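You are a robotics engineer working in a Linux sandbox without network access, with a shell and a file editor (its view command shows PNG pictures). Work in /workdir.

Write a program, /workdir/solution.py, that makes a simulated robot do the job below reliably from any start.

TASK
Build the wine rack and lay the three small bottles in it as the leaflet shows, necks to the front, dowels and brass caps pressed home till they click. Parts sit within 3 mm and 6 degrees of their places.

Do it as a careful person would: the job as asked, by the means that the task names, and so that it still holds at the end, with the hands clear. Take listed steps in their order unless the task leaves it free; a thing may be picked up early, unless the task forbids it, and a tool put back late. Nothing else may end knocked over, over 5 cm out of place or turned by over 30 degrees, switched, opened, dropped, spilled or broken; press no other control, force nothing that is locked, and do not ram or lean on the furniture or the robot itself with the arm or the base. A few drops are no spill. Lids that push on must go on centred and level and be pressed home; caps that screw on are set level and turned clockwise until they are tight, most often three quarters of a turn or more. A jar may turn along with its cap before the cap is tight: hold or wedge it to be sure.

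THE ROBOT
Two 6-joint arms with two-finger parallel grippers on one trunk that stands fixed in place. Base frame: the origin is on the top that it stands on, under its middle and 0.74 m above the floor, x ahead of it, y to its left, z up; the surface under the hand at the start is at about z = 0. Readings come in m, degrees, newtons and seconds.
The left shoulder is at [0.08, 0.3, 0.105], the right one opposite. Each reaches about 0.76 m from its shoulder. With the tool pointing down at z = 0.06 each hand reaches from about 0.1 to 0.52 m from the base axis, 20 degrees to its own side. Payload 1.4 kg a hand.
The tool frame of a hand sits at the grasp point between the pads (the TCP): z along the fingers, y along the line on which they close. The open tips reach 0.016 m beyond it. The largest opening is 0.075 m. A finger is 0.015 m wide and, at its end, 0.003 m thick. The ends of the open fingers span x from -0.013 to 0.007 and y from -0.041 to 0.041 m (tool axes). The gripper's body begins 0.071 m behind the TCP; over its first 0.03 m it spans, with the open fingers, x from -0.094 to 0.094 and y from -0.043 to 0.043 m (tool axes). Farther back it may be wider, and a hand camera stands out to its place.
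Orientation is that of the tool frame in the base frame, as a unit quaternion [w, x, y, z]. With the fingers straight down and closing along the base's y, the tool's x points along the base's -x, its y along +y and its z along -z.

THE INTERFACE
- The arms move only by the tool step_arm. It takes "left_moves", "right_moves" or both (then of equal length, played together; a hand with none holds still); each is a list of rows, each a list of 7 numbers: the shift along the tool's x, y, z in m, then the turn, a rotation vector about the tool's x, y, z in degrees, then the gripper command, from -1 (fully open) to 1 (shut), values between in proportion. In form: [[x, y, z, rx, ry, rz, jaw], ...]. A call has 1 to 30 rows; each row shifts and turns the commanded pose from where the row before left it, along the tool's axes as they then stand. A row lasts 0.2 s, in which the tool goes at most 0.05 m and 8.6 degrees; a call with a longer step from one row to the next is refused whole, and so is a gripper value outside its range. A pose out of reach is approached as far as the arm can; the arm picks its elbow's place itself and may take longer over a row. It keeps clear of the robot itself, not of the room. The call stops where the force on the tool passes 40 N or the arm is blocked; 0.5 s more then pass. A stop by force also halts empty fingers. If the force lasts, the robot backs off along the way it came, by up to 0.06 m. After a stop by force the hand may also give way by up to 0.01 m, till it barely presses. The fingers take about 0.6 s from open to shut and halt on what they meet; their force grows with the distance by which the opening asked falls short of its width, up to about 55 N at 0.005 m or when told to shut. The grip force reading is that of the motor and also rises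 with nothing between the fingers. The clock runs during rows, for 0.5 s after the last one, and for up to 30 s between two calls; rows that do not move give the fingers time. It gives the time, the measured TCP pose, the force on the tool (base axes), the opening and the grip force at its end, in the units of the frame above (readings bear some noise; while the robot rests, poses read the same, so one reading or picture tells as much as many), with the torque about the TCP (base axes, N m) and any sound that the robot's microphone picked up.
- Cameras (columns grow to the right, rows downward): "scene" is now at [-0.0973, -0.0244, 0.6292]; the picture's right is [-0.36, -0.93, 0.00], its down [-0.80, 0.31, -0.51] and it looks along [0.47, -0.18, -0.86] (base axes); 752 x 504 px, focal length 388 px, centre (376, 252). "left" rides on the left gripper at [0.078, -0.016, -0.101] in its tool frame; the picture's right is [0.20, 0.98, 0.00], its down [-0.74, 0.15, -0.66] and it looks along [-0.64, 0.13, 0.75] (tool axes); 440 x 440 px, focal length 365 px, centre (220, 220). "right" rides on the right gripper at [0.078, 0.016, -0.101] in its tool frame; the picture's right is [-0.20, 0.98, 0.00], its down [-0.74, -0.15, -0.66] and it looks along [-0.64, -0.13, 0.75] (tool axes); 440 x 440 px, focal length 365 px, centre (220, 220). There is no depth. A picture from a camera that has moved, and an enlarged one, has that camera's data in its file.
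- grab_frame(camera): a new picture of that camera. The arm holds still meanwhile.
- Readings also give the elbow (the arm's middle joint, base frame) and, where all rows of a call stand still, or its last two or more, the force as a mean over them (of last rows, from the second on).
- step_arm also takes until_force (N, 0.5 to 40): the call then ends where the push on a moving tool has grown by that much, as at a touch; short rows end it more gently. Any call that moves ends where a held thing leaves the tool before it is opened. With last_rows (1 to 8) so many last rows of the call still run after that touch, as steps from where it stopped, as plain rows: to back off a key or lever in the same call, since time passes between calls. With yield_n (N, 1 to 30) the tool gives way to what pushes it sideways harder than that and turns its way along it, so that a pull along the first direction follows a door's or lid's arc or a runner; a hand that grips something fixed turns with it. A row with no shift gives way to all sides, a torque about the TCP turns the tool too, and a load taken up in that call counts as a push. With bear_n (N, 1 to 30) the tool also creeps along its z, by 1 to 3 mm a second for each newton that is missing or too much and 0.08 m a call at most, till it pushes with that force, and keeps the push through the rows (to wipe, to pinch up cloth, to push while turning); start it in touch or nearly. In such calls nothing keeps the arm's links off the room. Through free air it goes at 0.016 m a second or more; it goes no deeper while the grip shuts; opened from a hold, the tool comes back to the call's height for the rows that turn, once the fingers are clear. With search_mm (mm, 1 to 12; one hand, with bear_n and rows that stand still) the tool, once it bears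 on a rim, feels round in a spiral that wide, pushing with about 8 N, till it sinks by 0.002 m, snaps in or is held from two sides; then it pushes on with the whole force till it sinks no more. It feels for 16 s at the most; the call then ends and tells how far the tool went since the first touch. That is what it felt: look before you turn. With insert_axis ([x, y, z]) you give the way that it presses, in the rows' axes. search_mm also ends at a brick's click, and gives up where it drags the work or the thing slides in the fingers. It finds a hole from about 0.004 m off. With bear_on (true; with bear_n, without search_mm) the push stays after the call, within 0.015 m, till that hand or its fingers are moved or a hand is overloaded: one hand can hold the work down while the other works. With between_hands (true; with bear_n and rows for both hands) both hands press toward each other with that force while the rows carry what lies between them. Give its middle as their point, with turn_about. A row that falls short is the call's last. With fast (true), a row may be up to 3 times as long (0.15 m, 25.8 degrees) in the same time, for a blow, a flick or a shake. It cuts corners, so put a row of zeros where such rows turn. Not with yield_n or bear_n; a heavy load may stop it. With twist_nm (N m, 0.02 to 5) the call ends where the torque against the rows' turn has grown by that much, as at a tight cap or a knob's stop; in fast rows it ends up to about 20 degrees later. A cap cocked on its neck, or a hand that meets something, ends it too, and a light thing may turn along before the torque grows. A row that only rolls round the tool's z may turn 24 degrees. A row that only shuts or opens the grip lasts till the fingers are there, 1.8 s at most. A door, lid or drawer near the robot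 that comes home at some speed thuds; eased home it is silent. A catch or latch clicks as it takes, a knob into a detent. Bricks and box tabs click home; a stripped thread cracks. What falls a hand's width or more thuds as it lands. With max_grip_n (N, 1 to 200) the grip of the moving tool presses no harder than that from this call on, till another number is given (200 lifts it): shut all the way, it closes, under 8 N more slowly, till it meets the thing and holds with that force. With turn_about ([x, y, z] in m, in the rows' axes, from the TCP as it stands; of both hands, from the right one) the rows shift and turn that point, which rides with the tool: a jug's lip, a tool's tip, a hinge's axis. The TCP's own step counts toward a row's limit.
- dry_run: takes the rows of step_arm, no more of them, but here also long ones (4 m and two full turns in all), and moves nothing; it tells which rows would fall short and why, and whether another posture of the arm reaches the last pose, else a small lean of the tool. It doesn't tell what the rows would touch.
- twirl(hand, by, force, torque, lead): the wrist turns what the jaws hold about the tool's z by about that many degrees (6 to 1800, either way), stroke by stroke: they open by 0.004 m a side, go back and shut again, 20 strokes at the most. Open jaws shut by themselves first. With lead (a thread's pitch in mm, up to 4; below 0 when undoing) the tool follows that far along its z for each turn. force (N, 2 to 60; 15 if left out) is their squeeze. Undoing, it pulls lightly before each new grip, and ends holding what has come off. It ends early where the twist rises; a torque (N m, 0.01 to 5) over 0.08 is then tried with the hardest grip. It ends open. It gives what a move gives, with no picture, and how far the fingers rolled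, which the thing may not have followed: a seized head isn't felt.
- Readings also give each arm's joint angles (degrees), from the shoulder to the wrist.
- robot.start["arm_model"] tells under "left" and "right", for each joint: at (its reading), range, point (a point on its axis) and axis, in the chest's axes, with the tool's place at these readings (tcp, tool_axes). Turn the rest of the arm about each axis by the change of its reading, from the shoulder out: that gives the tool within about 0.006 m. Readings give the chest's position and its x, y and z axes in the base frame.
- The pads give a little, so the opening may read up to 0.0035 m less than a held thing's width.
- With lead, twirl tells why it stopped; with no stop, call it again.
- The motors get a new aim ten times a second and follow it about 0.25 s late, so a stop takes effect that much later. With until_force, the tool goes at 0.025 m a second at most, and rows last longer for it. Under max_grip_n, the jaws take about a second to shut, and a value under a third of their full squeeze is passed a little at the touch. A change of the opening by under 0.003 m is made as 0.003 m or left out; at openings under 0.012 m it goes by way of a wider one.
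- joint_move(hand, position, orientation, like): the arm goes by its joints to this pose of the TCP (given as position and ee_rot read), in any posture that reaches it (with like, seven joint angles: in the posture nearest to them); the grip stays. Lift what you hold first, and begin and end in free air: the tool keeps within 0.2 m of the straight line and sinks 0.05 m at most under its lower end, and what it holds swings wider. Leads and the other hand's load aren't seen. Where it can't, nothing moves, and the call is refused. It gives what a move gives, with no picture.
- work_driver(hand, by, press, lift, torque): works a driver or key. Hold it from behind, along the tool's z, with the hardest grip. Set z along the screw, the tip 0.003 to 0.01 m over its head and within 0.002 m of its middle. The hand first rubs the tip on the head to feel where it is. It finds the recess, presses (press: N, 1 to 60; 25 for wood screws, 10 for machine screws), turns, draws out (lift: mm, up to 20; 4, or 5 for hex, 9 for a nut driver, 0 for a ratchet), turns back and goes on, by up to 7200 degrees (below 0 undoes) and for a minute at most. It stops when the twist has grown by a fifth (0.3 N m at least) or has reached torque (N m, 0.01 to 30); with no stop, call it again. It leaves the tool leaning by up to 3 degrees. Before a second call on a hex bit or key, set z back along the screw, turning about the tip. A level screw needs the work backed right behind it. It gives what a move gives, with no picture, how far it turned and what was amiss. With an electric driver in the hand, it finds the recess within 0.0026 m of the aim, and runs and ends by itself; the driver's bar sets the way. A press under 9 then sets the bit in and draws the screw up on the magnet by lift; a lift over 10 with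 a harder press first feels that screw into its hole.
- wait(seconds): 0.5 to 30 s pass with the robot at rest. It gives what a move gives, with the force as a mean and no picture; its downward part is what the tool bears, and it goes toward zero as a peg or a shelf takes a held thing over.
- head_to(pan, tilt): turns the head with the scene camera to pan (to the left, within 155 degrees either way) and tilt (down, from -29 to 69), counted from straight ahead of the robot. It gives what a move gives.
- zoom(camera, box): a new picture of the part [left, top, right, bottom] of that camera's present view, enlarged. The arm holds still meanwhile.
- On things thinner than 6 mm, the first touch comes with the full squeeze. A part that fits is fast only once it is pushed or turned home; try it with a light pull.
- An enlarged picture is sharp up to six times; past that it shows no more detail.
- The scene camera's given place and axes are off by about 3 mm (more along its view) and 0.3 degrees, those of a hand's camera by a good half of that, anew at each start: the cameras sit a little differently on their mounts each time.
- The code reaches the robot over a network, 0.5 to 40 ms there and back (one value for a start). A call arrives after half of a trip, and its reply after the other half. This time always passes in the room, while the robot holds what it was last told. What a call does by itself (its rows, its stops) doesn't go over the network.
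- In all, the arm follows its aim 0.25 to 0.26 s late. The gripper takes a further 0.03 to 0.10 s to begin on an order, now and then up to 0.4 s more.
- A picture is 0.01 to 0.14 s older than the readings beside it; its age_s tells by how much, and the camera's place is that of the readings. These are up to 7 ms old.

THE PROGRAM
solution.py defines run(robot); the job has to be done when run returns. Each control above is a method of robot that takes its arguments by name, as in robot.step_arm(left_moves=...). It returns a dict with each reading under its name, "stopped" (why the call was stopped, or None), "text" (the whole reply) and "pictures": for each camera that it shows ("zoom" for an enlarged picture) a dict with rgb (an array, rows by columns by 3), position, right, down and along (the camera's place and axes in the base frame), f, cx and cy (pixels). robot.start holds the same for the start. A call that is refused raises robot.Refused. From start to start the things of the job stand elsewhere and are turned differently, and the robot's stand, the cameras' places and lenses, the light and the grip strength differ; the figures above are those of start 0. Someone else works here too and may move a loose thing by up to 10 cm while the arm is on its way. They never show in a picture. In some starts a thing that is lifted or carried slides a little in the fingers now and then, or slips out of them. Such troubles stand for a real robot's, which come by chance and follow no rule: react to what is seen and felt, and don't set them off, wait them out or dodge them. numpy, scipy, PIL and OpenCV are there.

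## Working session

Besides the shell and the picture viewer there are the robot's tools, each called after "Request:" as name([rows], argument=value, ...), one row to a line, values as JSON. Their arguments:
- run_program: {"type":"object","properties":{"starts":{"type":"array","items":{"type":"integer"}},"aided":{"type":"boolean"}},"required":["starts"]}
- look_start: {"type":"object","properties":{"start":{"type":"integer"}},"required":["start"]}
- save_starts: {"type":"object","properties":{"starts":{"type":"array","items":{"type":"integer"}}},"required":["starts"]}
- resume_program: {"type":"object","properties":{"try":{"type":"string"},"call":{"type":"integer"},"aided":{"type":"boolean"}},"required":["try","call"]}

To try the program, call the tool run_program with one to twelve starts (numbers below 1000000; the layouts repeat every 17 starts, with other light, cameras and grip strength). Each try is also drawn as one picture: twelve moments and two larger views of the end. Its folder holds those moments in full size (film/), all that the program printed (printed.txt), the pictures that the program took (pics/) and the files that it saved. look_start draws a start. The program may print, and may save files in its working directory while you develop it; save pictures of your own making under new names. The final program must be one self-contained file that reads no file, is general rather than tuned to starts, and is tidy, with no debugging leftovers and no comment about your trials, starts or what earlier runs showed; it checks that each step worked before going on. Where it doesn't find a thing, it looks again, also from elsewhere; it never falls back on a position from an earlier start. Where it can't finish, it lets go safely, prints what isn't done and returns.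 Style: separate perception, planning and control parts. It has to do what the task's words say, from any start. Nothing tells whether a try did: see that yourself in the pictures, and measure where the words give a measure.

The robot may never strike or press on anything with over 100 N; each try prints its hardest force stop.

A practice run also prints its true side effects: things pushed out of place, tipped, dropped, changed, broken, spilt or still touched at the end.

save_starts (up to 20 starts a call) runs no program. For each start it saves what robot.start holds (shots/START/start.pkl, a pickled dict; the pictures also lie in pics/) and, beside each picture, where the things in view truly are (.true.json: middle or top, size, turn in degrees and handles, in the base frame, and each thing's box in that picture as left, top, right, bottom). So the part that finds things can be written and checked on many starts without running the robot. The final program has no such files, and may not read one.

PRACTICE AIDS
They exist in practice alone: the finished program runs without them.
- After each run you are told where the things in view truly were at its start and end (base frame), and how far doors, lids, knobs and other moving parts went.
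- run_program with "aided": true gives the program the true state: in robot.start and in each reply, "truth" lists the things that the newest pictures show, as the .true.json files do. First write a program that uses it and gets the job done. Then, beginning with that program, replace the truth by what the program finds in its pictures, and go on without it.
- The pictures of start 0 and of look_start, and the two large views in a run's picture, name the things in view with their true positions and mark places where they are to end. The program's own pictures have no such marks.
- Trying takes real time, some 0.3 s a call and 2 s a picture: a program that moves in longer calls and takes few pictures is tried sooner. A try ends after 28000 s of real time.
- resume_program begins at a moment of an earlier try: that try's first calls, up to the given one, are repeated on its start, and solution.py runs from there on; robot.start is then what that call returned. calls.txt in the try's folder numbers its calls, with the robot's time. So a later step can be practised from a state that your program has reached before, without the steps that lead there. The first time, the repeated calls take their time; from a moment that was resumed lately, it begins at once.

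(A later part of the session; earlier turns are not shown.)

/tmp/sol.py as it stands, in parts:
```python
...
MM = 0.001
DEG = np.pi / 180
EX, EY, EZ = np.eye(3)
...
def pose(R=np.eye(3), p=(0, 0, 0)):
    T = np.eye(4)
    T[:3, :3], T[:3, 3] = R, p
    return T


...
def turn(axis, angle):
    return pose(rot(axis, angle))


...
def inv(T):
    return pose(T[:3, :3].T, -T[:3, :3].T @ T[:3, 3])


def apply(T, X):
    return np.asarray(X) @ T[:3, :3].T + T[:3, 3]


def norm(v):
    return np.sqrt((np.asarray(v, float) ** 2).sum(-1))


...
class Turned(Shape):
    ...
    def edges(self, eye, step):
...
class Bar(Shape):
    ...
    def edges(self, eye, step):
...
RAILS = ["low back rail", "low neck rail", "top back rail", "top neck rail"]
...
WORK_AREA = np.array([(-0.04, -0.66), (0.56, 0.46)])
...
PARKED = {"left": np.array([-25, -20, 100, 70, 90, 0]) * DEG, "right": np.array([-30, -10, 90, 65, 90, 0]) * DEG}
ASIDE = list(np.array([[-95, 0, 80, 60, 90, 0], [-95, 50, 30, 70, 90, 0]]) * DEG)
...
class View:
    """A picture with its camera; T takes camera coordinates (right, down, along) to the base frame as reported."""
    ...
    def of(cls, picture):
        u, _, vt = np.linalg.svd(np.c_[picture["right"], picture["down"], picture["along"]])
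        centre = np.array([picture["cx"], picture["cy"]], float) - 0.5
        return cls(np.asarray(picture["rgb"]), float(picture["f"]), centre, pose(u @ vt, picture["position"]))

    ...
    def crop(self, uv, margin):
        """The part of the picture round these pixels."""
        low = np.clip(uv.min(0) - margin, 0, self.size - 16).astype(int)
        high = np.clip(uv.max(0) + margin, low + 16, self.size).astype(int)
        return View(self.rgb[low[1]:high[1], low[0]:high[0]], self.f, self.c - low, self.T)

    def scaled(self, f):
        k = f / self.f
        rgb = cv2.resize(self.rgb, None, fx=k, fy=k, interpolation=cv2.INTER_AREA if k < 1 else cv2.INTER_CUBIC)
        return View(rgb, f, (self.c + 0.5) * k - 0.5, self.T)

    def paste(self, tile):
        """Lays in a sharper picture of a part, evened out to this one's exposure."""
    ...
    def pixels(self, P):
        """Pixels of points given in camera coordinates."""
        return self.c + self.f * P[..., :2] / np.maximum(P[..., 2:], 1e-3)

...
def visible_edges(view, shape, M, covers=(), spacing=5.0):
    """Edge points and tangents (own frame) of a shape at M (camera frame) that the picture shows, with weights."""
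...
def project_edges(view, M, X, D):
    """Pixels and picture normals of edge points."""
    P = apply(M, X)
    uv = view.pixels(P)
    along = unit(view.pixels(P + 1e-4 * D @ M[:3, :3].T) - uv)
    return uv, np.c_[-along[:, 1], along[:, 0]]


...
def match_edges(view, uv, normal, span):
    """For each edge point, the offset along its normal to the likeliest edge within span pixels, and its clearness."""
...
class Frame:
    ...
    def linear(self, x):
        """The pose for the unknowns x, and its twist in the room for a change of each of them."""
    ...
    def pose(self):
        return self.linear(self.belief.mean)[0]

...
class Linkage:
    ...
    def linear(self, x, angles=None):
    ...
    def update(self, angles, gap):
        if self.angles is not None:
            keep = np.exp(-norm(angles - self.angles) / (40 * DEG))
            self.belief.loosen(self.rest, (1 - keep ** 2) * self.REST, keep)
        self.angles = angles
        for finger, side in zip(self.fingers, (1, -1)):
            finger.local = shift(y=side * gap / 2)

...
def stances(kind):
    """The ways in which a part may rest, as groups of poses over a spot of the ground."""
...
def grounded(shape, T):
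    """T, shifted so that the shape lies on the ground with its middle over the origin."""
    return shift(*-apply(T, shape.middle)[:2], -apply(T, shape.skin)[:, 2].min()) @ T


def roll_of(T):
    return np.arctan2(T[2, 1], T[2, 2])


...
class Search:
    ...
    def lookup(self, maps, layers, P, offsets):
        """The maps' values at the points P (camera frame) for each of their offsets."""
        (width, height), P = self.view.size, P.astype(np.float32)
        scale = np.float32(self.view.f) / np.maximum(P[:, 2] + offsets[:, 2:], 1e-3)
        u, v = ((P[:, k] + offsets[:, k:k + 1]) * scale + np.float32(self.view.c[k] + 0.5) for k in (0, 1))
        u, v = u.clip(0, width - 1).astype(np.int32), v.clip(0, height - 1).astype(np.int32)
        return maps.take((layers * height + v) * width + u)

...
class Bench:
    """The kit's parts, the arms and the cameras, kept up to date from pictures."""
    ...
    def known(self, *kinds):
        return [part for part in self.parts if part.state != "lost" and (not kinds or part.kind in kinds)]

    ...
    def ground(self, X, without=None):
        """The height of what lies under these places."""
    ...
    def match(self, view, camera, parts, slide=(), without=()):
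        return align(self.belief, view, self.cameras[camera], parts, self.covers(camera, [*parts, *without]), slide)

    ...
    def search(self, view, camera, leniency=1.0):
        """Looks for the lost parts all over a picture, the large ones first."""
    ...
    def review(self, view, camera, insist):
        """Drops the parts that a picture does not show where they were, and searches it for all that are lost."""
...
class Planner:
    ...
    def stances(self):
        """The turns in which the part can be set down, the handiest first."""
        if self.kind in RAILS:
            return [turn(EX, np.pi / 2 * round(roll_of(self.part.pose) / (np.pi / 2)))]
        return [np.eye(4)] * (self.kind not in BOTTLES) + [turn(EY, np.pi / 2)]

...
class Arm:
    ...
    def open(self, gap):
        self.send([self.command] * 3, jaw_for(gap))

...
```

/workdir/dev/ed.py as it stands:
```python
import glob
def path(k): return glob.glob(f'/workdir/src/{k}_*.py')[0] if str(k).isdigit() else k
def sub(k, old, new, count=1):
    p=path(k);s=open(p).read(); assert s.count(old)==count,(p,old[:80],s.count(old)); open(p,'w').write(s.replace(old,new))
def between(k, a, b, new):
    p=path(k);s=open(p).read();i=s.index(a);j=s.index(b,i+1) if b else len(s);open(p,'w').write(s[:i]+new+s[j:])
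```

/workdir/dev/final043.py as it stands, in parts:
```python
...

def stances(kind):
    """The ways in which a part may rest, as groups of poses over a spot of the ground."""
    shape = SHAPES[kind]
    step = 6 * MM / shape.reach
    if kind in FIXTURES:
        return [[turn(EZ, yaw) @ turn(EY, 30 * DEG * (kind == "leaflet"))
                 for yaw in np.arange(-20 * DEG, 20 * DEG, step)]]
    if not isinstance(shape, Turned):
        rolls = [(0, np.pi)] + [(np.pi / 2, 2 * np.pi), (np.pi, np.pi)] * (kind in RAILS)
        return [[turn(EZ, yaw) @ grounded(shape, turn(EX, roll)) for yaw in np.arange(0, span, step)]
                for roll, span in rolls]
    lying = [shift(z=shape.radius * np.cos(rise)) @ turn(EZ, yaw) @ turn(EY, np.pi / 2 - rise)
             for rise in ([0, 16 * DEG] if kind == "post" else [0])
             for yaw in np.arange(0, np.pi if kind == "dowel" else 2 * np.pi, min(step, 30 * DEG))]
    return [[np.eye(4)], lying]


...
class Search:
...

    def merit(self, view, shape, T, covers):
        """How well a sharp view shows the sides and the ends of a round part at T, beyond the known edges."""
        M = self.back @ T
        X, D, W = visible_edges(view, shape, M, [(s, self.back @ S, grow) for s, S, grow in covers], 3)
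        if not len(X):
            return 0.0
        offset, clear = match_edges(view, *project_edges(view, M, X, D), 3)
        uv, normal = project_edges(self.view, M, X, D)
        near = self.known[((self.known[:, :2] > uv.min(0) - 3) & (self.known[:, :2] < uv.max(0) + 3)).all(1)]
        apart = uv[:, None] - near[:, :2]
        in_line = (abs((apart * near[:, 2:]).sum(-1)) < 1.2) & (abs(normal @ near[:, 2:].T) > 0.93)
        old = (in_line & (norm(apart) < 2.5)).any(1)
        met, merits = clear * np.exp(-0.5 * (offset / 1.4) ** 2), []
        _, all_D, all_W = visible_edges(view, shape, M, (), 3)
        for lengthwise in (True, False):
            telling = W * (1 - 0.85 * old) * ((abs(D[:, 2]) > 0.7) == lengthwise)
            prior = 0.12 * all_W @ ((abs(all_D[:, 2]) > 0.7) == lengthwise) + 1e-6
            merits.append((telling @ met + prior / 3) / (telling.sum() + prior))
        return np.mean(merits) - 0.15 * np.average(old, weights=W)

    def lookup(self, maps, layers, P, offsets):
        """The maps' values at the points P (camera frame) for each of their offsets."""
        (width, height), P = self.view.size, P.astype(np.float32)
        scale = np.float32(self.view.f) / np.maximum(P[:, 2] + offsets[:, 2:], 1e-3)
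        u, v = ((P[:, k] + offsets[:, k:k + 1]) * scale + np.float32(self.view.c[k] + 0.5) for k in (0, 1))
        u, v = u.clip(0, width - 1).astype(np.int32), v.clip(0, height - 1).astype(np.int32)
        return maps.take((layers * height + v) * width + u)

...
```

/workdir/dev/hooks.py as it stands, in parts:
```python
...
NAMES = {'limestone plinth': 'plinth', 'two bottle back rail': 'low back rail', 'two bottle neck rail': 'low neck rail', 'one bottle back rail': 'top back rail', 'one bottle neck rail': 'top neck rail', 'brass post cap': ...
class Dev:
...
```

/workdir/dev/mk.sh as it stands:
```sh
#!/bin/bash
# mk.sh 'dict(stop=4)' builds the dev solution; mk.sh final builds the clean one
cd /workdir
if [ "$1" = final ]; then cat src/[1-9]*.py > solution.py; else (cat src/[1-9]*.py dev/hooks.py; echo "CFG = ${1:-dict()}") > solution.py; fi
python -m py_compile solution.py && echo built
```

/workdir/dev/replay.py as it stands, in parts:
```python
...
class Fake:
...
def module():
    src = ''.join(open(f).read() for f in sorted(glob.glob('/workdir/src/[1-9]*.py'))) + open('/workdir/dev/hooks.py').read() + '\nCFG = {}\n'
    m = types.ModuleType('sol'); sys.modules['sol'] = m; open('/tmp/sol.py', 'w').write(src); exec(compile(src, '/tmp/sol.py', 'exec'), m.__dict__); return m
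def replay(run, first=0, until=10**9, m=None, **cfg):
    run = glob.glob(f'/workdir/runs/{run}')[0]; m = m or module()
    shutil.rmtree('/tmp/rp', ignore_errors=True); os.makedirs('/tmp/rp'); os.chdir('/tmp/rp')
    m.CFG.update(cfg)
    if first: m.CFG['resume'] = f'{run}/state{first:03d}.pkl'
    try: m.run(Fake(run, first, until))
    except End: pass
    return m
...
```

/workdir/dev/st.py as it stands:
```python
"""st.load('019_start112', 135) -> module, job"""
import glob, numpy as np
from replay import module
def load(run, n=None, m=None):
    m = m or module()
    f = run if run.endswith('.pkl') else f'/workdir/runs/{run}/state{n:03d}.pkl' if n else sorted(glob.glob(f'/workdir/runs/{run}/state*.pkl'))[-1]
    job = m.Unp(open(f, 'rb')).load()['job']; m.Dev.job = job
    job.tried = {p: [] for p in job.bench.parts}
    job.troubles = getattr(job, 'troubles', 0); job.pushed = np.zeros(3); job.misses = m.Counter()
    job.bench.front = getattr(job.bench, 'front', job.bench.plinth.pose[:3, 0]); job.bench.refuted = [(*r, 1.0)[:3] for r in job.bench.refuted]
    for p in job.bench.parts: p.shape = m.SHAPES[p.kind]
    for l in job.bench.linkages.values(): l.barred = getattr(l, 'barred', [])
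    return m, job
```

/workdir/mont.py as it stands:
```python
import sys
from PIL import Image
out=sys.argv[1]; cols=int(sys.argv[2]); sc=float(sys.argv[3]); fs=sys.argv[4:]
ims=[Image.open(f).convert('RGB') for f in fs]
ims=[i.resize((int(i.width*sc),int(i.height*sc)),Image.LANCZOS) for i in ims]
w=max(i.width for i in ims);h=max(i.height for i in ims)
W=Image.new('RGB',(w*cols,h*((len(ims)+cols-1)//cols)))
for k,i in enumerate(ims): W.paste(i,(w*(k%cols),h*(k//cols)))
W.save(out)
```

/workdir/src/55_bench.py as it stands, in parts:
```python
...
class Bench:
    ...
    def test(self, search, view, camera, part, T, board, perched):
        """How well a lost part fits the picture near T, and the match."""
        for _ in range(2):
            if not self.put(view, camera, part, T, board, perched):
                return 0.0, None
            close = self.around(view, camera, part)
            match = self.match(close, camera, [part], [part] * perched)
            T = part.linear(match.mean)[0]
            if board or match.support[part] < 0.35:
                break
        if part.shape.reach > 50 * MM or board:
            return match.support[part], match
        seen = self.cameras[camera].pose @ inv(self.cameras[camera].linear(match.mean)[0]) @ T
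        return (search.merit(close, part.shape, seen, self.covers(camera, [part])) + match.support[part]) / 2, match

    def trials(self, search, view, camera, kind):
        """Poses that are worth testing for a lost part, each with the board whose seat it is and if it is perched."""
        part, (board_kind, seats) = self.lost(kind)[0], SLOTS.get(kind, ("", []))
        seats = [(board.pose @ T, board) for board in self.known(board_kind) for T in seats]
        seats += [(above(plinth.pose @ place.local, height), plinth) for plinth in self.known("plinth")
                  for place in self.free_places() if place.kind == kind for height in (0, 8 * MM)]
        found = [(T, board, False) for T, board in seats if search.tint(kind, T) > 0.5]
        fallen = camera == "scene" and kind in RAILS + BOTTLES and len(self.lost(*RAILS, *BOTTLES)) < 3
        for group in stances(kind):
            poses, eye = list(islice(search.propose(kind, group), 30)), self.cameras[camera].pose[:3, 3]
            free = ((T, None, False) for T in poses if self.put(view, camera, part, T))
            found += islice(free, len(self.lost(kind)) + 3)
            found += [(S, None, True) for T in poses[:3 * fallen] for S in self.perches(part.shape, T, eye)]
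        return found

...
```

```bash
cd /workdir/dev && python - <<'E'
from ed import *
sub('50','''def stances(kind):
    """The ways in which a part may rest, as groups of poses over a spot of the ground."""''','''def stances(kind, wedged):
    """The ways in which a part may rest, as groups of poses over a spot of the ground."""''')
sub('50','''        rolls = [(0, np.pi)] + [(np.pi / 2, 2 * np.pi), (np.pi, np.pi)] * (kind in RAILS)
        return [[turn(EZ, yaw) @ grounded(shape, turn(EX, roll)) for yaw in np.arange(0, span, step)]
                for roll, span in rolls]''','''        rolls = range(0, 181, 45 if wedged else 90) if kind in RAILS else [0]
        return [[turn(EZ, yaw) @ grounded(shape, turn(EX, roll * DEG))
                 for yaw in np.arange(0, 2 * np.pi if roll % 180 else np.pi, step)] for roll in rolls]''')
between('50','    def merit(self, view','    def lookup(','''    def familiar(self, M, X, D):
        """Which of these points on a part's edges lie on edges of known things."""
        uv, normal = project_edges(self.view, M, X, D)
        near = self.known[((self.known[:, :2] > uv.min(0) - 3) & (self.known[:, :2] < uv.max(0) + 3)).all(1)]
        apart = uv[:, None] - near[:, :2]
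        in_line = (abs((apart * near[:, 2:]).sum(-1)) < 1.2) & (abs(normal @ near[:, 2:].T) > 0.93)
        return (in_line & (norm(apart) < 2.5)).any(1)

    def borrowed(self, shape, T):
        """The share of a part's edges at T that belongs to known things."""
        X, D, W = visible_edges(self.view, shape, self.back @ T, (), 3)
        return np.average(self.familiar(self.back @ T, X, D), weights=W) if len(X) else 1.0

    def merit(self, view, shape, T, covers):
        """How well a sharp view shows the sides and the ends of a round part at T, beyond the known edges."""
        M = self.back @ T
        X, D, W = visible_edges(view, shape, M, [(s, self.back @ S, grow) for s, S, grow in covers], 3)
        if not len(X):
            return 0.0
        offset, clear = match_edges(view, *project_edges(view, M, X, D), 3)
        met, old, merits = clear * np.exp(-0.5 * (offset / 1.4) ** 2), self.familiar(M, X, D), []
        _, all_D, all_W = visible_edges(view, shape, M, (), 3)
        for lengthwise in (True, False):
            telling = W * (1 - 0.85 * old) * ((abs(D[:, 2]) > 0.7) == lengthwise)
            prior = 0.12 * all_W @ ((abs(all_D[:, 2]) > 0.7) == lengthwise) + 1e-6
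            merits.append((telling @ met + prior / 3) / (telling.sum() + prior))
        return np.mean(merits) - 0.15 * np.average(old, weights=W)

''')
sub('55','for group in stances(kind):','for group in stances(kind, fallen):')
E
grep -n 'stances(' ../src/*.py hooks.py | grep -v 'def \|planner\.\|self\.\|)\.stances'
cat > w9.py <<'E'
"""logs the perched trials of surveys after slips"""
import sys,numpy as np,pickle,time,cv2,os
import st,replay
cases=[('672',[176,430,468]),('673',[415]),('674',[200,501,530]),('675',[512,553]),('676',[215,524]),('677',[365,643,697]),('678',[409,465]),('680',[256]),('681',[230,724,778]),('682',[230,512,570])]
cases=[(r,n) for r,ns in cases for n in ns][int(sys.argv[1])::2]
m=replay.module();rec=[]
_t=m.Bench.test
def test(self,search,view,camera,part,T,board,perched):
    f,mt=_t(self,search,view,camera,part,T,board,perched)
    if mt and part.kind in m.RAILS and f>0.5:
        P=part.linear(mt.mean)[0];seen=self.cameras[camera].pose@m.inv(self.cameras[camera].linear(mt.mean)[0])@P
        rec.append((part.kind,perched,f,search.borrowed(part.shape,seen),m.apply(P,part.shape.middle),np.degrees([m.roll_of(P),np.arcsin(P[2,0])])))
    return f,mt
m.Bench.test=test
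np.set_printoptions(precision=0,suppress=True,linewidth=200)
for r,n in cases:
    run='044_start'+r;rec.clear()
    _,job=st.load(run,n,m);b=job.bench;F=replay.Fake(f'/workdir/runs/{run}',n);v=None;truth=[]
    for k,name,kw,rr in F.log:
        if name=='grab_frame' and kw['camera']=='scene' and v is None:
            truth=rr.get('truth',[])
            w=m.View.of(dict(rr['pictures']['scene'],rgb=cv2.imread(F.files[k])[...,::-1].copy()));v=w.crop(w.pixels(m.apply(m.inv(w.T),list(m.product(*m.WORK_AREA.T,(0,.09))))),4).scaled(1000)
        elif name=='zoom' and v is not None: v.paste(m.View.of(dict(rr['pictures']['zoom'],rgb=cv2.imread(F.files[k])[...,::-1].copy())))
        elif v is not None: break
    b.cameras['scene'].local=v.T
    b.linkages['left'].update(m.PARKED['left'],.075);b.linkages['right'].update(m.ASIDE[1],.075)
    m.Dev.keep=0;m.Dev.log=open('/tmp/rs%s.txt'%sys.argv[1],'w');os.chdir('/tmp');m.Dev.n=0
    lost=b.lost(*m.RAILS);t=time.time();b.review(v,'scene',False)
    tr={m.NAMES.get(q['name']):np.array(q['centre']) for q in truth}
    for p in lost:
        print(r,n,p.kind,p.state,'%.0fs'%(time.time()-t),'err',(p.middle-tr.get(p.kind,0))*1e3,'roll %.0f pitch %.0f'%tuple(np.degrees([m.roll_of(p.pose),np.arcsin(p.pose[2,0])])))
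        for near in (True,False):
            c=sorted([e for e in rec if e[0]==p.kind and (m.norm(e[4]-tr.get(p.kind,0))<.012)==near],key=lambda e:-e[2]);last=None;k=0
            for e in c:
                if last is not None and m.norm(e[4]-last)<.003: continue
                last=e[4];k+=1
                if k<=(1 if near else 3): print('     ','TRUE ' if near else 'false','perch' if e[1] else 'flat ','fit %.2f old %.2f'%e[2:4],(e[4]-tr.get(p.kind,0))*1e3,e[5])
    sys.stdout.flush()
E
(python w9.py 0 > /tmp/o0.txt 2>&1 & python w9.py 1 > /tmp/o1.txt 2>&1; wait); cat /tmp/o0.txt /tmp/o1.txt
```

```text
../src/55_bench.py:319:        for group in stances(kind, fallen):
672 176 low back rail loose 29s err [5. 4. 0.] roll 1 pitch 0
      TRUE  perch fit 0.90 old 0.01 [ 6.  3. -1.] [1. 1.]
      false perch fit 0.77 old 0.01 [-3.  8. 13.] [ 1. -2.]
      false perch fit 0.68 old 0.00 [-10.  12.  24.] [ 2. -4.]
      false perch fit 0.67 old 0.00 [-12.  13.  27.] [ 2. -5.]
672 468 top neck rail loose 24s err [ 6.  4. -0.] roll -1 pitch 0
      TRUE  perch fit 0.89 old 0.05 [ 7.  4. -2.] [-1.  1.]
      false perch fit 0.72 old 0.05 [-5.  3. 12.] [-0. -3.]
      false perch fit 0.68 old 0.01 [-9.  5. 13.] [130.   8.]
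      false perch fit 0.61 old 0.05 [-13.   3.  22.] [ 0. -6.]
674 200 low back rail loose 27s err [ 1. -1. -0.] roll 0 pitch -0
      TRUE  perch fit 0.94 old 0.04 [ 1. -2.  0.] [0. 0.]
      false perch fit 0.69 old 0.64 [-28. -25.  70.] [ 48. -32.]
      false perch fit 0.65 old 0.40 [-33. -11.  77.] [ 52. -20.]
      false perch fit 0.62 old 0.03 [-14.  -8.  32.] [53. 22.]
674 530 top back rail loose 21s err [ 1. -1.  0.] roll 0 pitch -0
      TRUE  perch fit 0.89 old 0.11 [ 0. -1.  1.] [0. 0.]
      false perch fit 0.73 old 0.35 [-43.   0.  61.] [ 46. -20.]
      false perch fit 0.73 old 0.42 [-35.  13.  52.] [137.  27.]
      false perch fit 0.71 old 0.32 [-32.  -3.  49.] [ 45. -22.]
675 553 top neck rail loose 29s err [ 7.  2. -1.] roll -5 pitch 9
      TRUE  perch fit 0.85 old 0.07 [ 7.  2. -1.] [-5.  9.]
      false perch fit 0.77 old 0.06 [ 13.  -2. -13.] [-5.  7.]
      false perch fit 0.68 old 0.05 [ 19.  -5. -23.] [-5.  6.]
      false perch fit 0.63 old 0.07 [-1.  5. 14.] [-4. 12.]
676 524 top back rail loose 23s err [-0.  4. -0.] roll -0 pitch 0
      TRUE  flat  fit 0.92 old 0.08 [-0.  4. -0.] [-0.  0.]
      false perch fit 0.86 old 0.07 [-8.  2.  9.] [ 0. -3.]
      false perch fit 0.75 old 0.00 [-21.  -1.   4.] [51.  1.]
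      false perch fit 0.75 old 0.10 [-23.   1.  27.] [ 1. -8.]
677 643 top neck rail loose 20s err [ 4.  2. -1.] roll 89 pitch 3
      TRUE  flat  fit 0.87 old 0.11 [ 5.  2. -2.] [88.  2.]
      false perch fit 0.74 old 0.12 [-9.  3. 12.] [90.  6.]
      false perch fit 0.70 old 0.12 [-16.   3.  19.] [91.  8.]
      false perch fit 0.69 old 0.12 [-19.   3.  23.] [91.  9.]
678 409 top back rail loose 22s err [ 4. -4.  0.] roll -179 pitch -4
      TRUE  perch fit 0.92 old 0.04 [ 4. -3. -0.] [179.   4.]
      false perch fit 0.73 old 0.05 [-14.  -4.  22.] [-177.   11.]
      false perch fit 0.69 old 0.05 [-24.  -3.  34.] [-177.   15.]
      false perch fit 0.69 old 0.02 [-1. -5. 12.] [141.   3.]
680 256 low back rail loose 26s err [ 2.  0. -3.] roll 0 pitch 0
      TRUE  flat  fit 0.86 old 0.00 [ 2.  0. -3.] [0. 0.]
      false perch fit 0.78 old 0.00 [-7.  2. 12.] [ 0. -2.]
      false perch fit 0.63 old 0.00 [-48.   7.  63.] [ 72. -38.]
      false perch fit 0.59 old 0.00 [-23.  10.  53.] [ 73. -39.]
681 724 top back rail loose 22s err [-2.  2. -0.] roll 0 pitch -0
      TRUE  flat  fit 0.90 old 0.02 [-2.  2. -0.] [ 0. -0.]
      false perch fit 0.82 old 0.02 [-10.   1.  10.] [ 1. -4.]
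      false perch fit 0.73 old 0.06 [-32.  -1.  16.] [50. -9.]
      false perch fit 0.72 old 0.06 [-21.  -2.   3.] [50.  0.]
682 230 low back rail loose 27s err [ 7.  6. -1.] roll 3 pitch 5
      TRUE  flat  fit 0.88 old 0.05 [ 7.  6. -1.] [3. 5.]
      false perch fit 0.71 old 0.05 [-7.  7. 19.] [ 4. -1.]
      false perch fit 0.61 old 0.04 [-16.  17.  14.] [58. 10.]
      false perch fit 0.59 old 0.06 [-19.   8.  37.] [ 5. -5.]
682 570 top back rail loose 15s err [4. 5. 2.] roll -17 pitch -2
      TRUE  perch fit 0.81 old 0.04 [ 8.  8. -3.] [-17.  -1.]
      false perch fit 0.80 old 0.03 [ 9.  8. -4.] [20.  1.]
      false perch fit 0.70 old 0.03 [-6. -1. 15.] [22.  3.]
      false perch fit 0.70 old 0.13 [-48. -24.  57.] [115. -38.]
672 430 top back rail loose 28s err [ 6.  3. -2.] roll -4 pitch -33
      TRUE  perch fit 0.86 old 0.05 [ 6.  3. -2.] [ -4. -33.]
      false perch fit 0.83 old 0.05 [ 26.  -2. -24.] [ -2. -28.]
      false perch fit 0.80 old 0.05 [ 29.  -3. -29.] [ -2. -26.]
      false perch fit 0.73 old 0.06 [ 39.  -6. -40.] [ -1. -21.]
673 415 low back rail loose 25s err [ 0. -2.  8.] roll 51 pitch 5
      TRUE  perch fit 0.68 old 0.07 [ 0. -2.  8.] [51.  5.]
      false perch fit 0.68 old 0.78 [ 20. 108.  12.] [139.  -4.]
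      false perch fit 0.64 old 0.09 [-8. -1. 18.] [51. -2.]
      false perch fit 0.61 old 0.62 [  8. 104.  27.] [135.  -7.]
674 501 top back rail loose 24s err [ 1. -1. -0.] roll 0 pitch 0
      TRUE  perch fit 0.95 old 0.00 [ 1. -1. -0.] [0. 0.]
      false perch fit 0.77 old 0.02 [-20.  -1.   5.] [51. -0.]
      false perch fit 0.76 old 0.07 [-30.  -4.  18.] [51. -9.]
      false perch fit 0.75 old 0.02 [-43.  -7.  34.] [ 50. -13.]
675 512 top neck rail loose 25s err [ 9.  2. -4.] roll -13 pitch -23
      TRUE  perch fit 0.88 old 0.03 [ 9.  2. -4.] [-13. -23.]
      false perch fit 0.74 old 0.02 [ 0.  4. 14.] [-14. -25.]
676 215 low back rail loose 21s err [-1.  3.  0.] roll 5 pitch 5
      TRUE  perch fit 0.88 old 0.03 [-0.  3. -1.] [5. 5.]
      false perch fit 0.75 old 0.05 [-13.   4.  18.] [6. 1.]
      false perch fit 0.51 old 0.02 [-8.  5. 14.] [ 4. 11.]
677 365 low neck rail loose 24s err [2. 1. 0.] roll 91 pitch 2
      TRUE  flat  fit 0.89 old 0.00 [ 3.  1. -0.] [91.  2.]
      false perch fit 0.61 old 0.00 [-33. -11.  54.] [136.  36.]
      false perch fit 0.61 old 0.00 [-15.  -0.  31.] [127.  13.]
      false perch fit 0.61 old 0.01 [-8.  1. 28.] [143. -16.]
677 697 top neck rail loose 18s err [ 3.  2. -1.] roll 89 pitch -0
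      TRUE  flat  fit 0.89 old 0.00 [ 3.  2. -1.] [89. -0.]
      false perch fit 0.64 old 0.00 [-44. -14.  62.] [139. -33.]
      false perch fit 0.62 old 0.00 [-16.  -2.  21.] [90.  4.]
      false perch fit 0.56 old 0.00 [-58. -19.  41.] [48. 29.]
678 465 top back rail loose 18s err [ 4. -3. -0.] roll 89 pitch 1
      TRUE  perch fit 0.93 old 0.01 [ 5. -3. -1.] [89.  1.]
      false perch fit 0.86 old 0.00 [ 19.   2. -16.] [89.  3.]
      false perch fit 0.84 old 0.00 [ 29.   7. -26.] [88.  7.]
      false perch fit 0.78 old 0.01 [13. -1. -9.] [91. -5.]
681 230 low back rail loose 26s err [-1.  1. -1.] roll 180 pitch -2
      TRUE  perch fit 0.86 old 0.00 [ 2.  1. -4.] [180.  -2.]
      false perch fit 0.68 old 0.00 [-43.   1.  56.] [ 49. -29.]
      false perch fit 0.66 old 0.02 [-30.   6.  46.] [ 51. -25.]
      false perch fit 0.65 old 0.00 [-22.   2.  25.] [-179.   -6.]
681 778 top neck rail loose 21s err [-2.  2. -0.] roll -1 pitch 0
      TRUE  flat  fit 0.88 old 0.10 [-2.  2. -0.] [-1.  0.]
      false perch fit 0.72 old 0.11 [-11.   1.  11.] [-1. -4.]
      false perch fit 0.68 old 0.02 [-15.   0.  11.] [130.   9.]
      false perch fit 0.68 old 0.01 [-23.   2.  21.] [131.  14.]
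682 512 top back rail loose 23s err [6. 6. 0.] roll 92 pitch -0
      TRUE  flat  fit 0.89 old 0.03 [6. 6. 0.] [92. -0.]
      false perch fit 0.74 old 0.02 [15.  7.  4.] [130.  -1.]
      false perch fit 0.73 old 0.10 [-10.   4.  20.] [93.  8.]
      false perch fit 0.73 old 0.05 [11.  7.  8.] [131.  -8.]
```

```bash
cd /workdir/dev && python - <<'E'
from ed import *
sub('55','''        if part.shape.reach > 50 * MM or board:
            return match.support[part], match
        seen = self.cameras[camera].pose @ inv(self.cameras[camera].linear(match.mean)[0]) @ T
''','''        seen = self.cameras[camera].pose @ inv(self.cameras[camera].linear(match.mean)[0]) @ T
        if part.shape.reach > 50 * MM or board:
            return match.support[part] - (0.3 * search.borrowed(part.shape, seen) if perched else 0), match
''')
E
sed -n '60,200p' hooks.py | cut -c1-260; grep -n '^41[3-6] \|^43[01] ' ../runs/044_start673/calls.txt | cut -c1-200; head -3 ../runs/044_start673/calls.txt | cut -c1-200
```

```text
    before = {p: p.middle for p in self.known()}; t = time.process_time()
    if Dev.keep: pickle.dump((self, camera, slide, View(view.rgb, view.f, view.c, view.T)), open('look%03d.pkl' % Dev.n, 'wb'))
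    s = _look(self, view, camera, slide); t = time.process_time() - t
    out = []
    for p, v in s.items():
        if p.kind == 'finger':
            if v < .5: out.append('fin %.2f' % v)
        elif p.state == 'held' or v < .6 or norm(p.middle - before[p]) > .001 or len(s) < 6:
            out.append('%s %.2f' % (pname(p), v) + (' d%s' % ((p.middle - before[p]) * 1e3) if norm(p.middle - before[p]) > .0005 else ''))
    say('look', camera, 'f%d n%d cpu%.1f' % (view.f, len(s), t), '|'.join(out))
    im = view.rgb.copy(); back = inv(self.cameras[camera].pose)
    parts = self.known() + (self.linkages[camera].fingers if camera in SIDE else [])
    cov = [(a, back @ b, c) for a, b, c in self.covers(camera, parts)]; Ms = [(p.shape, back @ p.pose, 0.) for p in parts]
    for i, (sh, M, _) in enumerate(Ms):
        P = apply(M, sh.skin)
        if not (view.inside(view.pixels(P)) & (P[:, 2] > .02)).any(): continue
        X, D, W = visible_edges(view, sh, M, Ms[:i] + Ms[i + 1:] + cov, 4)
        for u in np.round(project_edges(view, M, X, D)[0]).astype(int): im[u[1], u[0]] = (0, 255, 255)
    cv2.imwrite('v%03d.jpg' % Dev.n, im[..., ::-1], [cv2.IMWRITE_JPEG_QUALITY, 93, cv2.IMWRITE_JPEG_SAMPLING_FACTOR, cv2.IMWRITE_JPEG_SAMPLING_FACTOR_444])
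    return s
Bench.look = look
def errors(job):
    out = []
    for q in Dev.truth:
        c = job.bench.known(NAMES.get(q['name'], '?'))
        if c:
            p = min(c, key=lambda p: norm(p.middle - q['centre'])); e = (p.middle - q['centre']) * 1e3
            if norm(e) > 4: out.append('%s %s' % (pname(p), e))
    return ' '.join(out)
for n in ('grip', 'unload', 'put_down', 'thread', 'drag', 'lay', 'mend', 'nudge'): trace(Skills, n)
trace(Skills, 'true_up', lambda s, r, arm, *a: state(arm), True)
trace(Bench, 'refute'); trace(Skills, 'inspect', lambda s, r, p: short(p) + ' ' + terr(p))
trace(Job, 'clear')
trace(Skills, 'fit', lambda s, r, arm, place: rel(place.part) + ' ' + terr(place.part) + ' plinth ' + terr(s.bench.plinth) if place.part else 'NOT PLACED')
trace(Skills, 'seat', lambda s, r, arm, *a: state(arm), True)
_refit = Bench.refit
def refit(self, view, camera, part):
    before = part.pose; r = _refit(self, view, camera, part); d = untwist(inv(before) @ part.pose)
    if norm(d) > 1e-9 or part.state != 'held': say('~~ refit', pname(part), part.state, '%.2f' % r, (part.pose - before)[:3, 3] * 1e3, np.degrees(d[3:]))
    return r
Bench.refit = refit
_see = Skills.see
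def see(self, camera, *a, **k):
    try: return _see(self, camera, *a, **k)
    finally:
        if camera in SIDE and self.arms[camera].load: say('  ' + inhand(self.arms[camera]), terr(self.arms[camera].load))
Skills.see = see
trace(Skills, 'see', None, True); trace(Skills, 'go', None, True); trace(Skills, 'pick', None, True)
trace(Arm, 'close', lambda s, r, *a: state(s), True)
trace(Arm, 'land', lambda s, r, *a: state(s), True)
trace(Arm, 'push', lambda s, r, *a: '%.0f ' % a[2] + state(s), True)
trace(Arm, 'haul', lambda s, r, T, *a: 'miss %s %.1fdeg ' % ((T[:3, 3] - s.tool[:3, 3]) * 1e3, np.degrees(untwist(T @ inv(s.tool))[5])) + state(s), True)
trace(Arm, 'aim', lambda s, r, *a, **k: 'off %.1f ' % (r[1] * 1e3) + state(s), True)
trace(Job, 'survey', lambda s, r: 'lost %s ' % [p.kind for p in s.bench.lost()] + errors(s))
trace(Job, 'tour', lambda s, r: ' '.join('%s off %s cam %s' % (h, np.degrees(s.bench.belief.mean[s.bench.linkages[h].offsets]), s.bench.belief.mean[s.bench.cameras[h].block][:3] * 1e3) for h in SIDE))
trace(Job, 'free_hands')
_advance = Job.advance
class Stop(Exception): pass
def advance(self):
    tried, self.tried, mishaps, self.mishaps = self.tried, {}, self.mishaps, None
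    for v in self.eyes.lenses.values(): v.cache = {}; v.__dict__.pop('tone', None)
    with open('state%03d.pkl' % Dev.n, 'wb') as f: pickle.dump({'job': self, 'n': Dev.n}, f)
    self.tried, self.mishaps = tried, mishaps
    done = sum(bool(p.part) for s in self.bench.steps for p in s)
    say('== advance', done, 'cpu %.0f' % time.process_time(), errors(self))
    if done >= CFG.get('stop', 99) or Dev.troubles >= CFG.get('troubles', 99): raise Stop()
    if CFG.get('moves') and self.calibrated:
        if not hasattr(Dev, 'moves'):
            Dev.mrng = np.random.default_rng(int(abs(Dev.robot.start['pictures']['scene']['position'][1]) * 1e7)); Dev.moves = [(k, Dev.mrng.integers(a, b + 1)) for k, a, b in CFG['moves']]
        for k, at in list(Dev.moves):
            if done >= at and not self.bench.stale and self.bench.known(k):
                Dev.moves.remove((k, at)); p = self.bench.known(k)[0]; d = Dev.mrng.uniform(.01, .07) * rot(EZ, Dev.mrng.uniform(0, 6.3)) @ EX; yaw = Dev.mrng.uniform(-12, 12)
                T = shift(*d) @ about(p.middle, yaw * DEG) @ p.pose; p.local = (inv(p.parent.pose) if p.parent else np.eye(4)) @ T @ inv(twist(self.bench.belief.mean[p.block]))
                say('DROP-MOVE', k, d * 1e3, '%.0f deg' % yaw)
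    for p in self.fitted():
        if self.flaw(p) and p.mends < 2: say('?? flaw', self.flaw(p), rel(p.part), terr(p.part))
    return _advance(self)
Job.advance = advance
_sweep = Arm.sweep
def sweep(self, legs, *a, **k):
    """drop test: opens the jaws part way along a carry"""
    drops = CFG.get('drops')
    if drops and self.load and self.load.state == 'held' and not any(abs(Dev.robot.start['pictures']['scene']['position'][0] - x) < 1.1e-4 for x in CFG.get('spare', ())):
        if not hasattr(Dev, 'rng'):
            Dev.rng = np.random.default_rng(int(abs(Dev.robot.start['pictures']['scene']['position'][0]) * 1e7)); Dev.plan = {kinds: n for kinds, n in drops}
        for kinds in Dev.plan:
            if any(s in self.load.kind for s in kinds.split()) and Dev.plan[kinds] > 0 and Dev.rng.random() < .6:
                Dev.plan[kinds] -= 1; follow = self.follow
                def cut(path, **kw):
                    del self.follow; n = max(2, int(len(path) * Dev.rng.uniform(.15, .95))); cmds = self.lead(path)
                    say('DROP', short(self.load), 'at', apply(self.linkage.at(path[n - 1]) @ self.load.offset, self.load.shape.middle) * 1e3)
                    self.send(cmds + cmds[-1:], [self.jaw] * max(n - 1, 1) + [jaw_for(self.width + .02)] * (len(cmds) + 1 - max(n - 1, 1)))
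                self.follow = cut; break
    return _sweep(self, legs, *a, **k)
Arm.sweep = sweep
trace(Job, 'advance', None, True)
_strain = Arm.strain
def strain(self):
    r = _strain(self)
    if r > 1.2: say('strain %.1f' % r, sys._getframe(1).f_code.co_name)
    return r
Arm.strain = strain
Dev.lands, Dev.fresh = {}, False
_entry, _land, _glide = Skills.entry, Arm.land, Arm.glide
def entry(self, place, spin):
    """skew test: the first landings of a rail are aimed so that one end comes down on top of its peg"""
    T = _entry(self, place, spin)
    if CFG.get('skew') and place.kind in RAILS and Dev.lands.get(place.kind, 0) - Dev.fresh < CFG['skew']:
        rng = np.random.default_rng([RAILS.index(place.kind), int(abs(Dev.robot.start['pictures']['scene']['position'][1]) * 1e7)])
        T = above(about(apply(T, place.mouths[rng.integers(2)]), rng.choice([-1, 1]) * rng.uniform(0.8, 1.3) * DEG) @ T, rng.uniform(1, 3) * MM)
    return T
def land(self, *a):
    Dev.lands[self.load.kind] = Dev.lands.get(self.load.kind, 0) + 1; Dev.fresh = True
    return _land(self, *a)
def glide(self, *a, **k):
    Dev.fresh = False
    return _glide(self, *a, **k)
Skills.entry, Arm.land, Arm.glide = entry, land, glide
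class Unp(pickle.Unpickler):
    def find_class(self, m, n): return globals()[n] if n in globals() and isinstance(globals()[n], type) and not m.startswith(('numpy', 'scipy')) else super().find_class(m, n)
_run = run
def run(robot):
    Dev.robot, Dev.last, Dev.keep = robot, robot.start, CFG.get('keep')
    pickle.dump(dict(robot.start), open('start.pkl', 'wb'))
    if __name__ not in sys.modules or not hasattr(sys.modules[__name__], 'Job'):
        import types; m = types.ModuleType(__name__); m.__dict__.update(globals()); sys.modules[__name__] = m
    try:
        if robot.start.get('t', 1) > 0 and 'resume' in CFG:
            d = Unp(open(CFG['resume'], 'rb')).load(); job = Dev.job = d['job']; Dev.n = d['n']
            job.tried = {p: [] for p in job.bench.parts}; job.mishaps = (Missed, robot.Refused)
            for p in job.bench.parts: p.shape = SHAPES[p.kind]
            for l in job.bench.linkages.values(): l.barred = getattr(l, 'barred', [])
            if 'exec' in CFG: exec(CFG['exec'], globals(), {'job': job})
            job.work(); job.report()
        else:
            init = Job.__init__
            def hooked(self, r): Dev.job = self; init(self, r)
            Job.__init__ = hooked
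            _run(Proxy())
    except Stop: pass
    except Exception: say(traceback.format_exc()); print(traceback.format_exc()[-600:])
413:413 605.7 s step_arm
414:414 606.7 s step_arm
415:415 608.8 s step_arm
416:416 609.7 s joint_move
430:430 620.6 s zoom
431:431 620.7 s zoom
1 1.5 s head_to
2 2.4 s joint_move
3 4.8 s step_arm
```

```bash
cd /workdir && dev/mk.sh "dict(resume='/workdir/runs/044_start673/state415.pkl',stop=6,troubles=8)"
```

```text
built
```

Request:
resume_program(try="044_start673", call=415, aided=true)

```text
start 673: the program ran to its end; ended at 1294 s after 307 calls; force stops 0; side effects: none; picture: runs/045_start673/film.png
truly, at the start (base frame, m): limestone plinth middle [0.253, -0.139, 0.008], turned 97.0 degrees; rack post middle [0.263, 0.218, 0.051], turned -90.0 degrees; rack post middle [0.165, 0.103, 0.042], turned 75.0 degrees; rack post middle [0.263, 0.094, 0.051], turned -90.0 degrees; rack post middle [0.406, -0.05, 0.042], turned 145.0 degrees; two bottle back rail middle [0.313, 0.125, 0.019], turned -90.0 degrees; two bottle neck rail middle [0.361, 0.125, 0.025], turned -90.0 degrees; one bottle back rail middle [0.409, 0.125, 0.019], turned -90.0 degrees; one bottle neck rail middle [0.457, 0.125, 0.025], turned -90.0 degrees; small merlot bottle middle [0.362, -0.422, 0.043], turned -88.0 degrees; small chardonnay bottle middle [0.36, -0.342, 0.043], turned -88.0 degrees; beech dowel middle [0.212, 0.218, 0.035], turned -90.0 degrees; brass post cap middle [0.207, -0.333, 0.02], turned -88.0 degrees; beech dowel middle [0.212, 0.156, 0.035], turned -90.0 degrees; beech dowel middle [0.212, 0.094, 0.035], turned -90.0 degrees; beech dowel middle [0.192, 0.021, 0.015], turned -178.0 degrees
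truly, at the end (base frame, m): limestone plinth middle [0.286, -0.143, 0.008], turned 85.0 degrees; rack post middle [0.263, 0.218, 0.051], turned -90.0 degrees; rack post middle [0.165, 0.103, 0.042], turned 75.0 degrees; rack post middle [0.263, 0.094, 0.051], turned -90.0 degrees; rack post middle [0.412, -0.05, 0.042], turned 143.0 degrees; two bottle back rail middle [0.386, 0.013, 0.029], turned -92.0 degrees; two bottle neck rail middle [0.36, 0.125, 0.025], turned -90.0 degrees; one bottle back rail middle [0.411, 0.125, 0.019], turned -89.0 degrees; one bottle neck rail middle [0.457, 0.125, 0.025], turned -90.0 degrees; small merlot bottle middle [0.362, -0.422, 0.043], turned -88.0 degrees; small rose bottle middle [0.364, -0.502, 0.043], turned -88.0 degrees; small chardonnay bottle middle [0.36, -0.342, 0.043], turned -88.0 degrees; beech dowel middle [0.338, -0.242, 0.028], turned -121.0 degrees; brass post cap middle [0.207, -0.333, 0.02], turned -88.0 degrees; beech dowel middle [0.234, -0.043, 0.028], turned -120.0 degrees; brass post cap middle [0.196, -0.391, 0.02], turned 40.0 degrees
Trouble: the low back rail is not where it was.
Trouble: the low back rail is not where it was.
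Trouble: the low back rail is not where it was.
Trouble: the low back rail is nowhere to be seen.
Trouble: the low back rail is nowhere to be seen.
Trouble: the low back rail is nowhere to be seen.
Trouble: the low back rail is nowhere to be seen.
Trouble: the low back rail is nowhere to be seen.
done 4 troubles 8 t 1293.8 cpu 484 MB 622
```

```bash
cd /workdir && head -60 runs/045_start673/dev.txt | cut -c1-220; ls runs/045_start673/*.jpg | head -12
```

```text
415 0s  free_hands
417 612s   == advance 4 cpu 1 low_neck [ 4.6 -1.7 -0.1]
417 612s   survey
434 622s    look scene f1000 n22 cpu1.3 top_back 0.54|post0 0.55
435 650s    survey: lost [] low_back [ 0.3 -1.8  7.7] low_neck [ 4.3 -1.5 -0.1]
435 650s   inspect low_back[386  11  37]
439 655s     look left f364 n11 cpu0.3 low_back 0.40 d[-0.7  1.8 -3.7]|top_back 0.23|post0 0.07
439 655s     ~~ refit low_back loose 0.40 [0. 0. 0.] [0. 0. 0.]
444 666s     look right f364 n9 cpu0.1 low_back 0.32|top_back 0.41|post0 0.28
444 666s     ~~ refit low_back loose 0.29 [0. 0. 0.] [0. 0. 0.]
444 666s     refute low_back[387  13  32]
444 666s     **  the low back rail is not where it was
444 666s  free_hands
446 669s   == advance 4 cpu 27 
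446 669s   survey
464 680s    look scene f1000 n22 cpu1.2 top_back 0.55|post0 0.56
465 710s    survey: lost [] low_back [-8.2 -0.5 18. ]
465 710s   inspect low_back[378  12  47]
469 715s     look left f364 n11 cpu0.4 low_back 0.38|top_back 0.18|post0 0.06
469 715s     ~~ refit low_back loose 0.38 [0. 0. 0.] [0. 0. 0.]
469 715s     refute low_back[378  12  46]
469 715s     **  the low back rail is not where it was
469 715s  free_hands
471 719s   == advance 4 cpu 54 
471 719s   survey
489 729s    look scene f1000 n22 cpu1.3 top_back 0.55|post0 0.56
490 764s    survey: lost ['low back rail'] 
490 764s   tour
493 769s    look right f364 n10 cpu0.1 top_back 0.33
496 775s    look right f364 n9 cpu0.1 top_back 0.38
499 784s    look right f364 n10 cpu0.1 
502 790s    look right f364 n6 cpu0.1 
507 800s    look left f364 n12 cpu0.1 post0 0.14
507 800s    refute post0[409 -51  41]
510 806s    look left f364 n12 cpu0.3 parts_board 0.56|top_back 0.58|post0 0.02
510 806s    refute post0[ 462 -104   12]
510 806s    tour: left off [-0.  -0.3 -0.4  0.   0.4  0.4] cam [-0.2  0.2  1.9] right off [ 0.3  0.4 -0.2 -2.2  0.4  1. ] cam [-2.6  1.8 -0.2]
510 806s   inspect low_back[ 192 -589   20]
516 819s     look right f364 n5 cpu0.2 bottle_board 0.91|low_back 0.11|cap3 0.90
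516 819s     ~~ refit low_back loose 0.03 [0. 0. 0.] [0. 0. 0.]
516 819s     refute low_back[ 192 -589   20]
516 819s     **  the low back rail is not where it was
516 819s  free_hands
518 822s   == advance 4 cpu 120 post0 [ 17.6 -44.8 -18.2]
518 822s   survey
536 832s    look scene f1000 n22 cpu1.9 top_back 0.56|post0 0.04
537 866s    survey: lost ['low back rail'] 
537 866s   tour
540 871s    look right f364 n10 cpu0.1 top_back 0.42
543 877s    look right f364 n9 cpu0.1 top_back 0.42
546 886s    look right f364 n10 cpu0.1 
549 891s    look right f364 n6 cpu0.1 
554 901s    look left f364 n12 cpu0.1 post0 0.40
557 908s    look left f364 n12 cpu0.2 parts_board 0.56|top_back 0.60
557 908s    tour: left off [-0.  -0.3 -0.4  0.1  0.4  0.4] cam [-0.2  0.2  1.9] right off [ 0.3  0.4 -0.2 -2.2  0.4  1. ] cam [-2.6  1.8 -0.3]
557 908s   **  the low back rail is nowhere to be seen
557 908s  free_hands
559 916s   == advance 4 cpu 196 
559 916s   survey
577 927s    look scene f1000 n22 cpu1.1 top_back 0.58
runs/045_start673/v434.jpg
runs/045_start673/v439.jpg
runs/045_start673/v444.jpg
runs/045_start673/v464.jpg
runs/045_start673/v469.jpg
runs/045_start673/v489.jpg
runs/045_start673/v493.jpg
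runs/045_start673/v496.jpg
runs/045_start673/v499.jpg
runs/045_start673/v502.jpg
runs/045_start673/v507.jpg
runs/045_start673/v510.jpg
```

```bash
cd /workdir && python mont.py pics/m.png 2 1.8 runs/045_start673/v439.jpg runs/045_start673/v444.jpg
```

```text
(no output)
```

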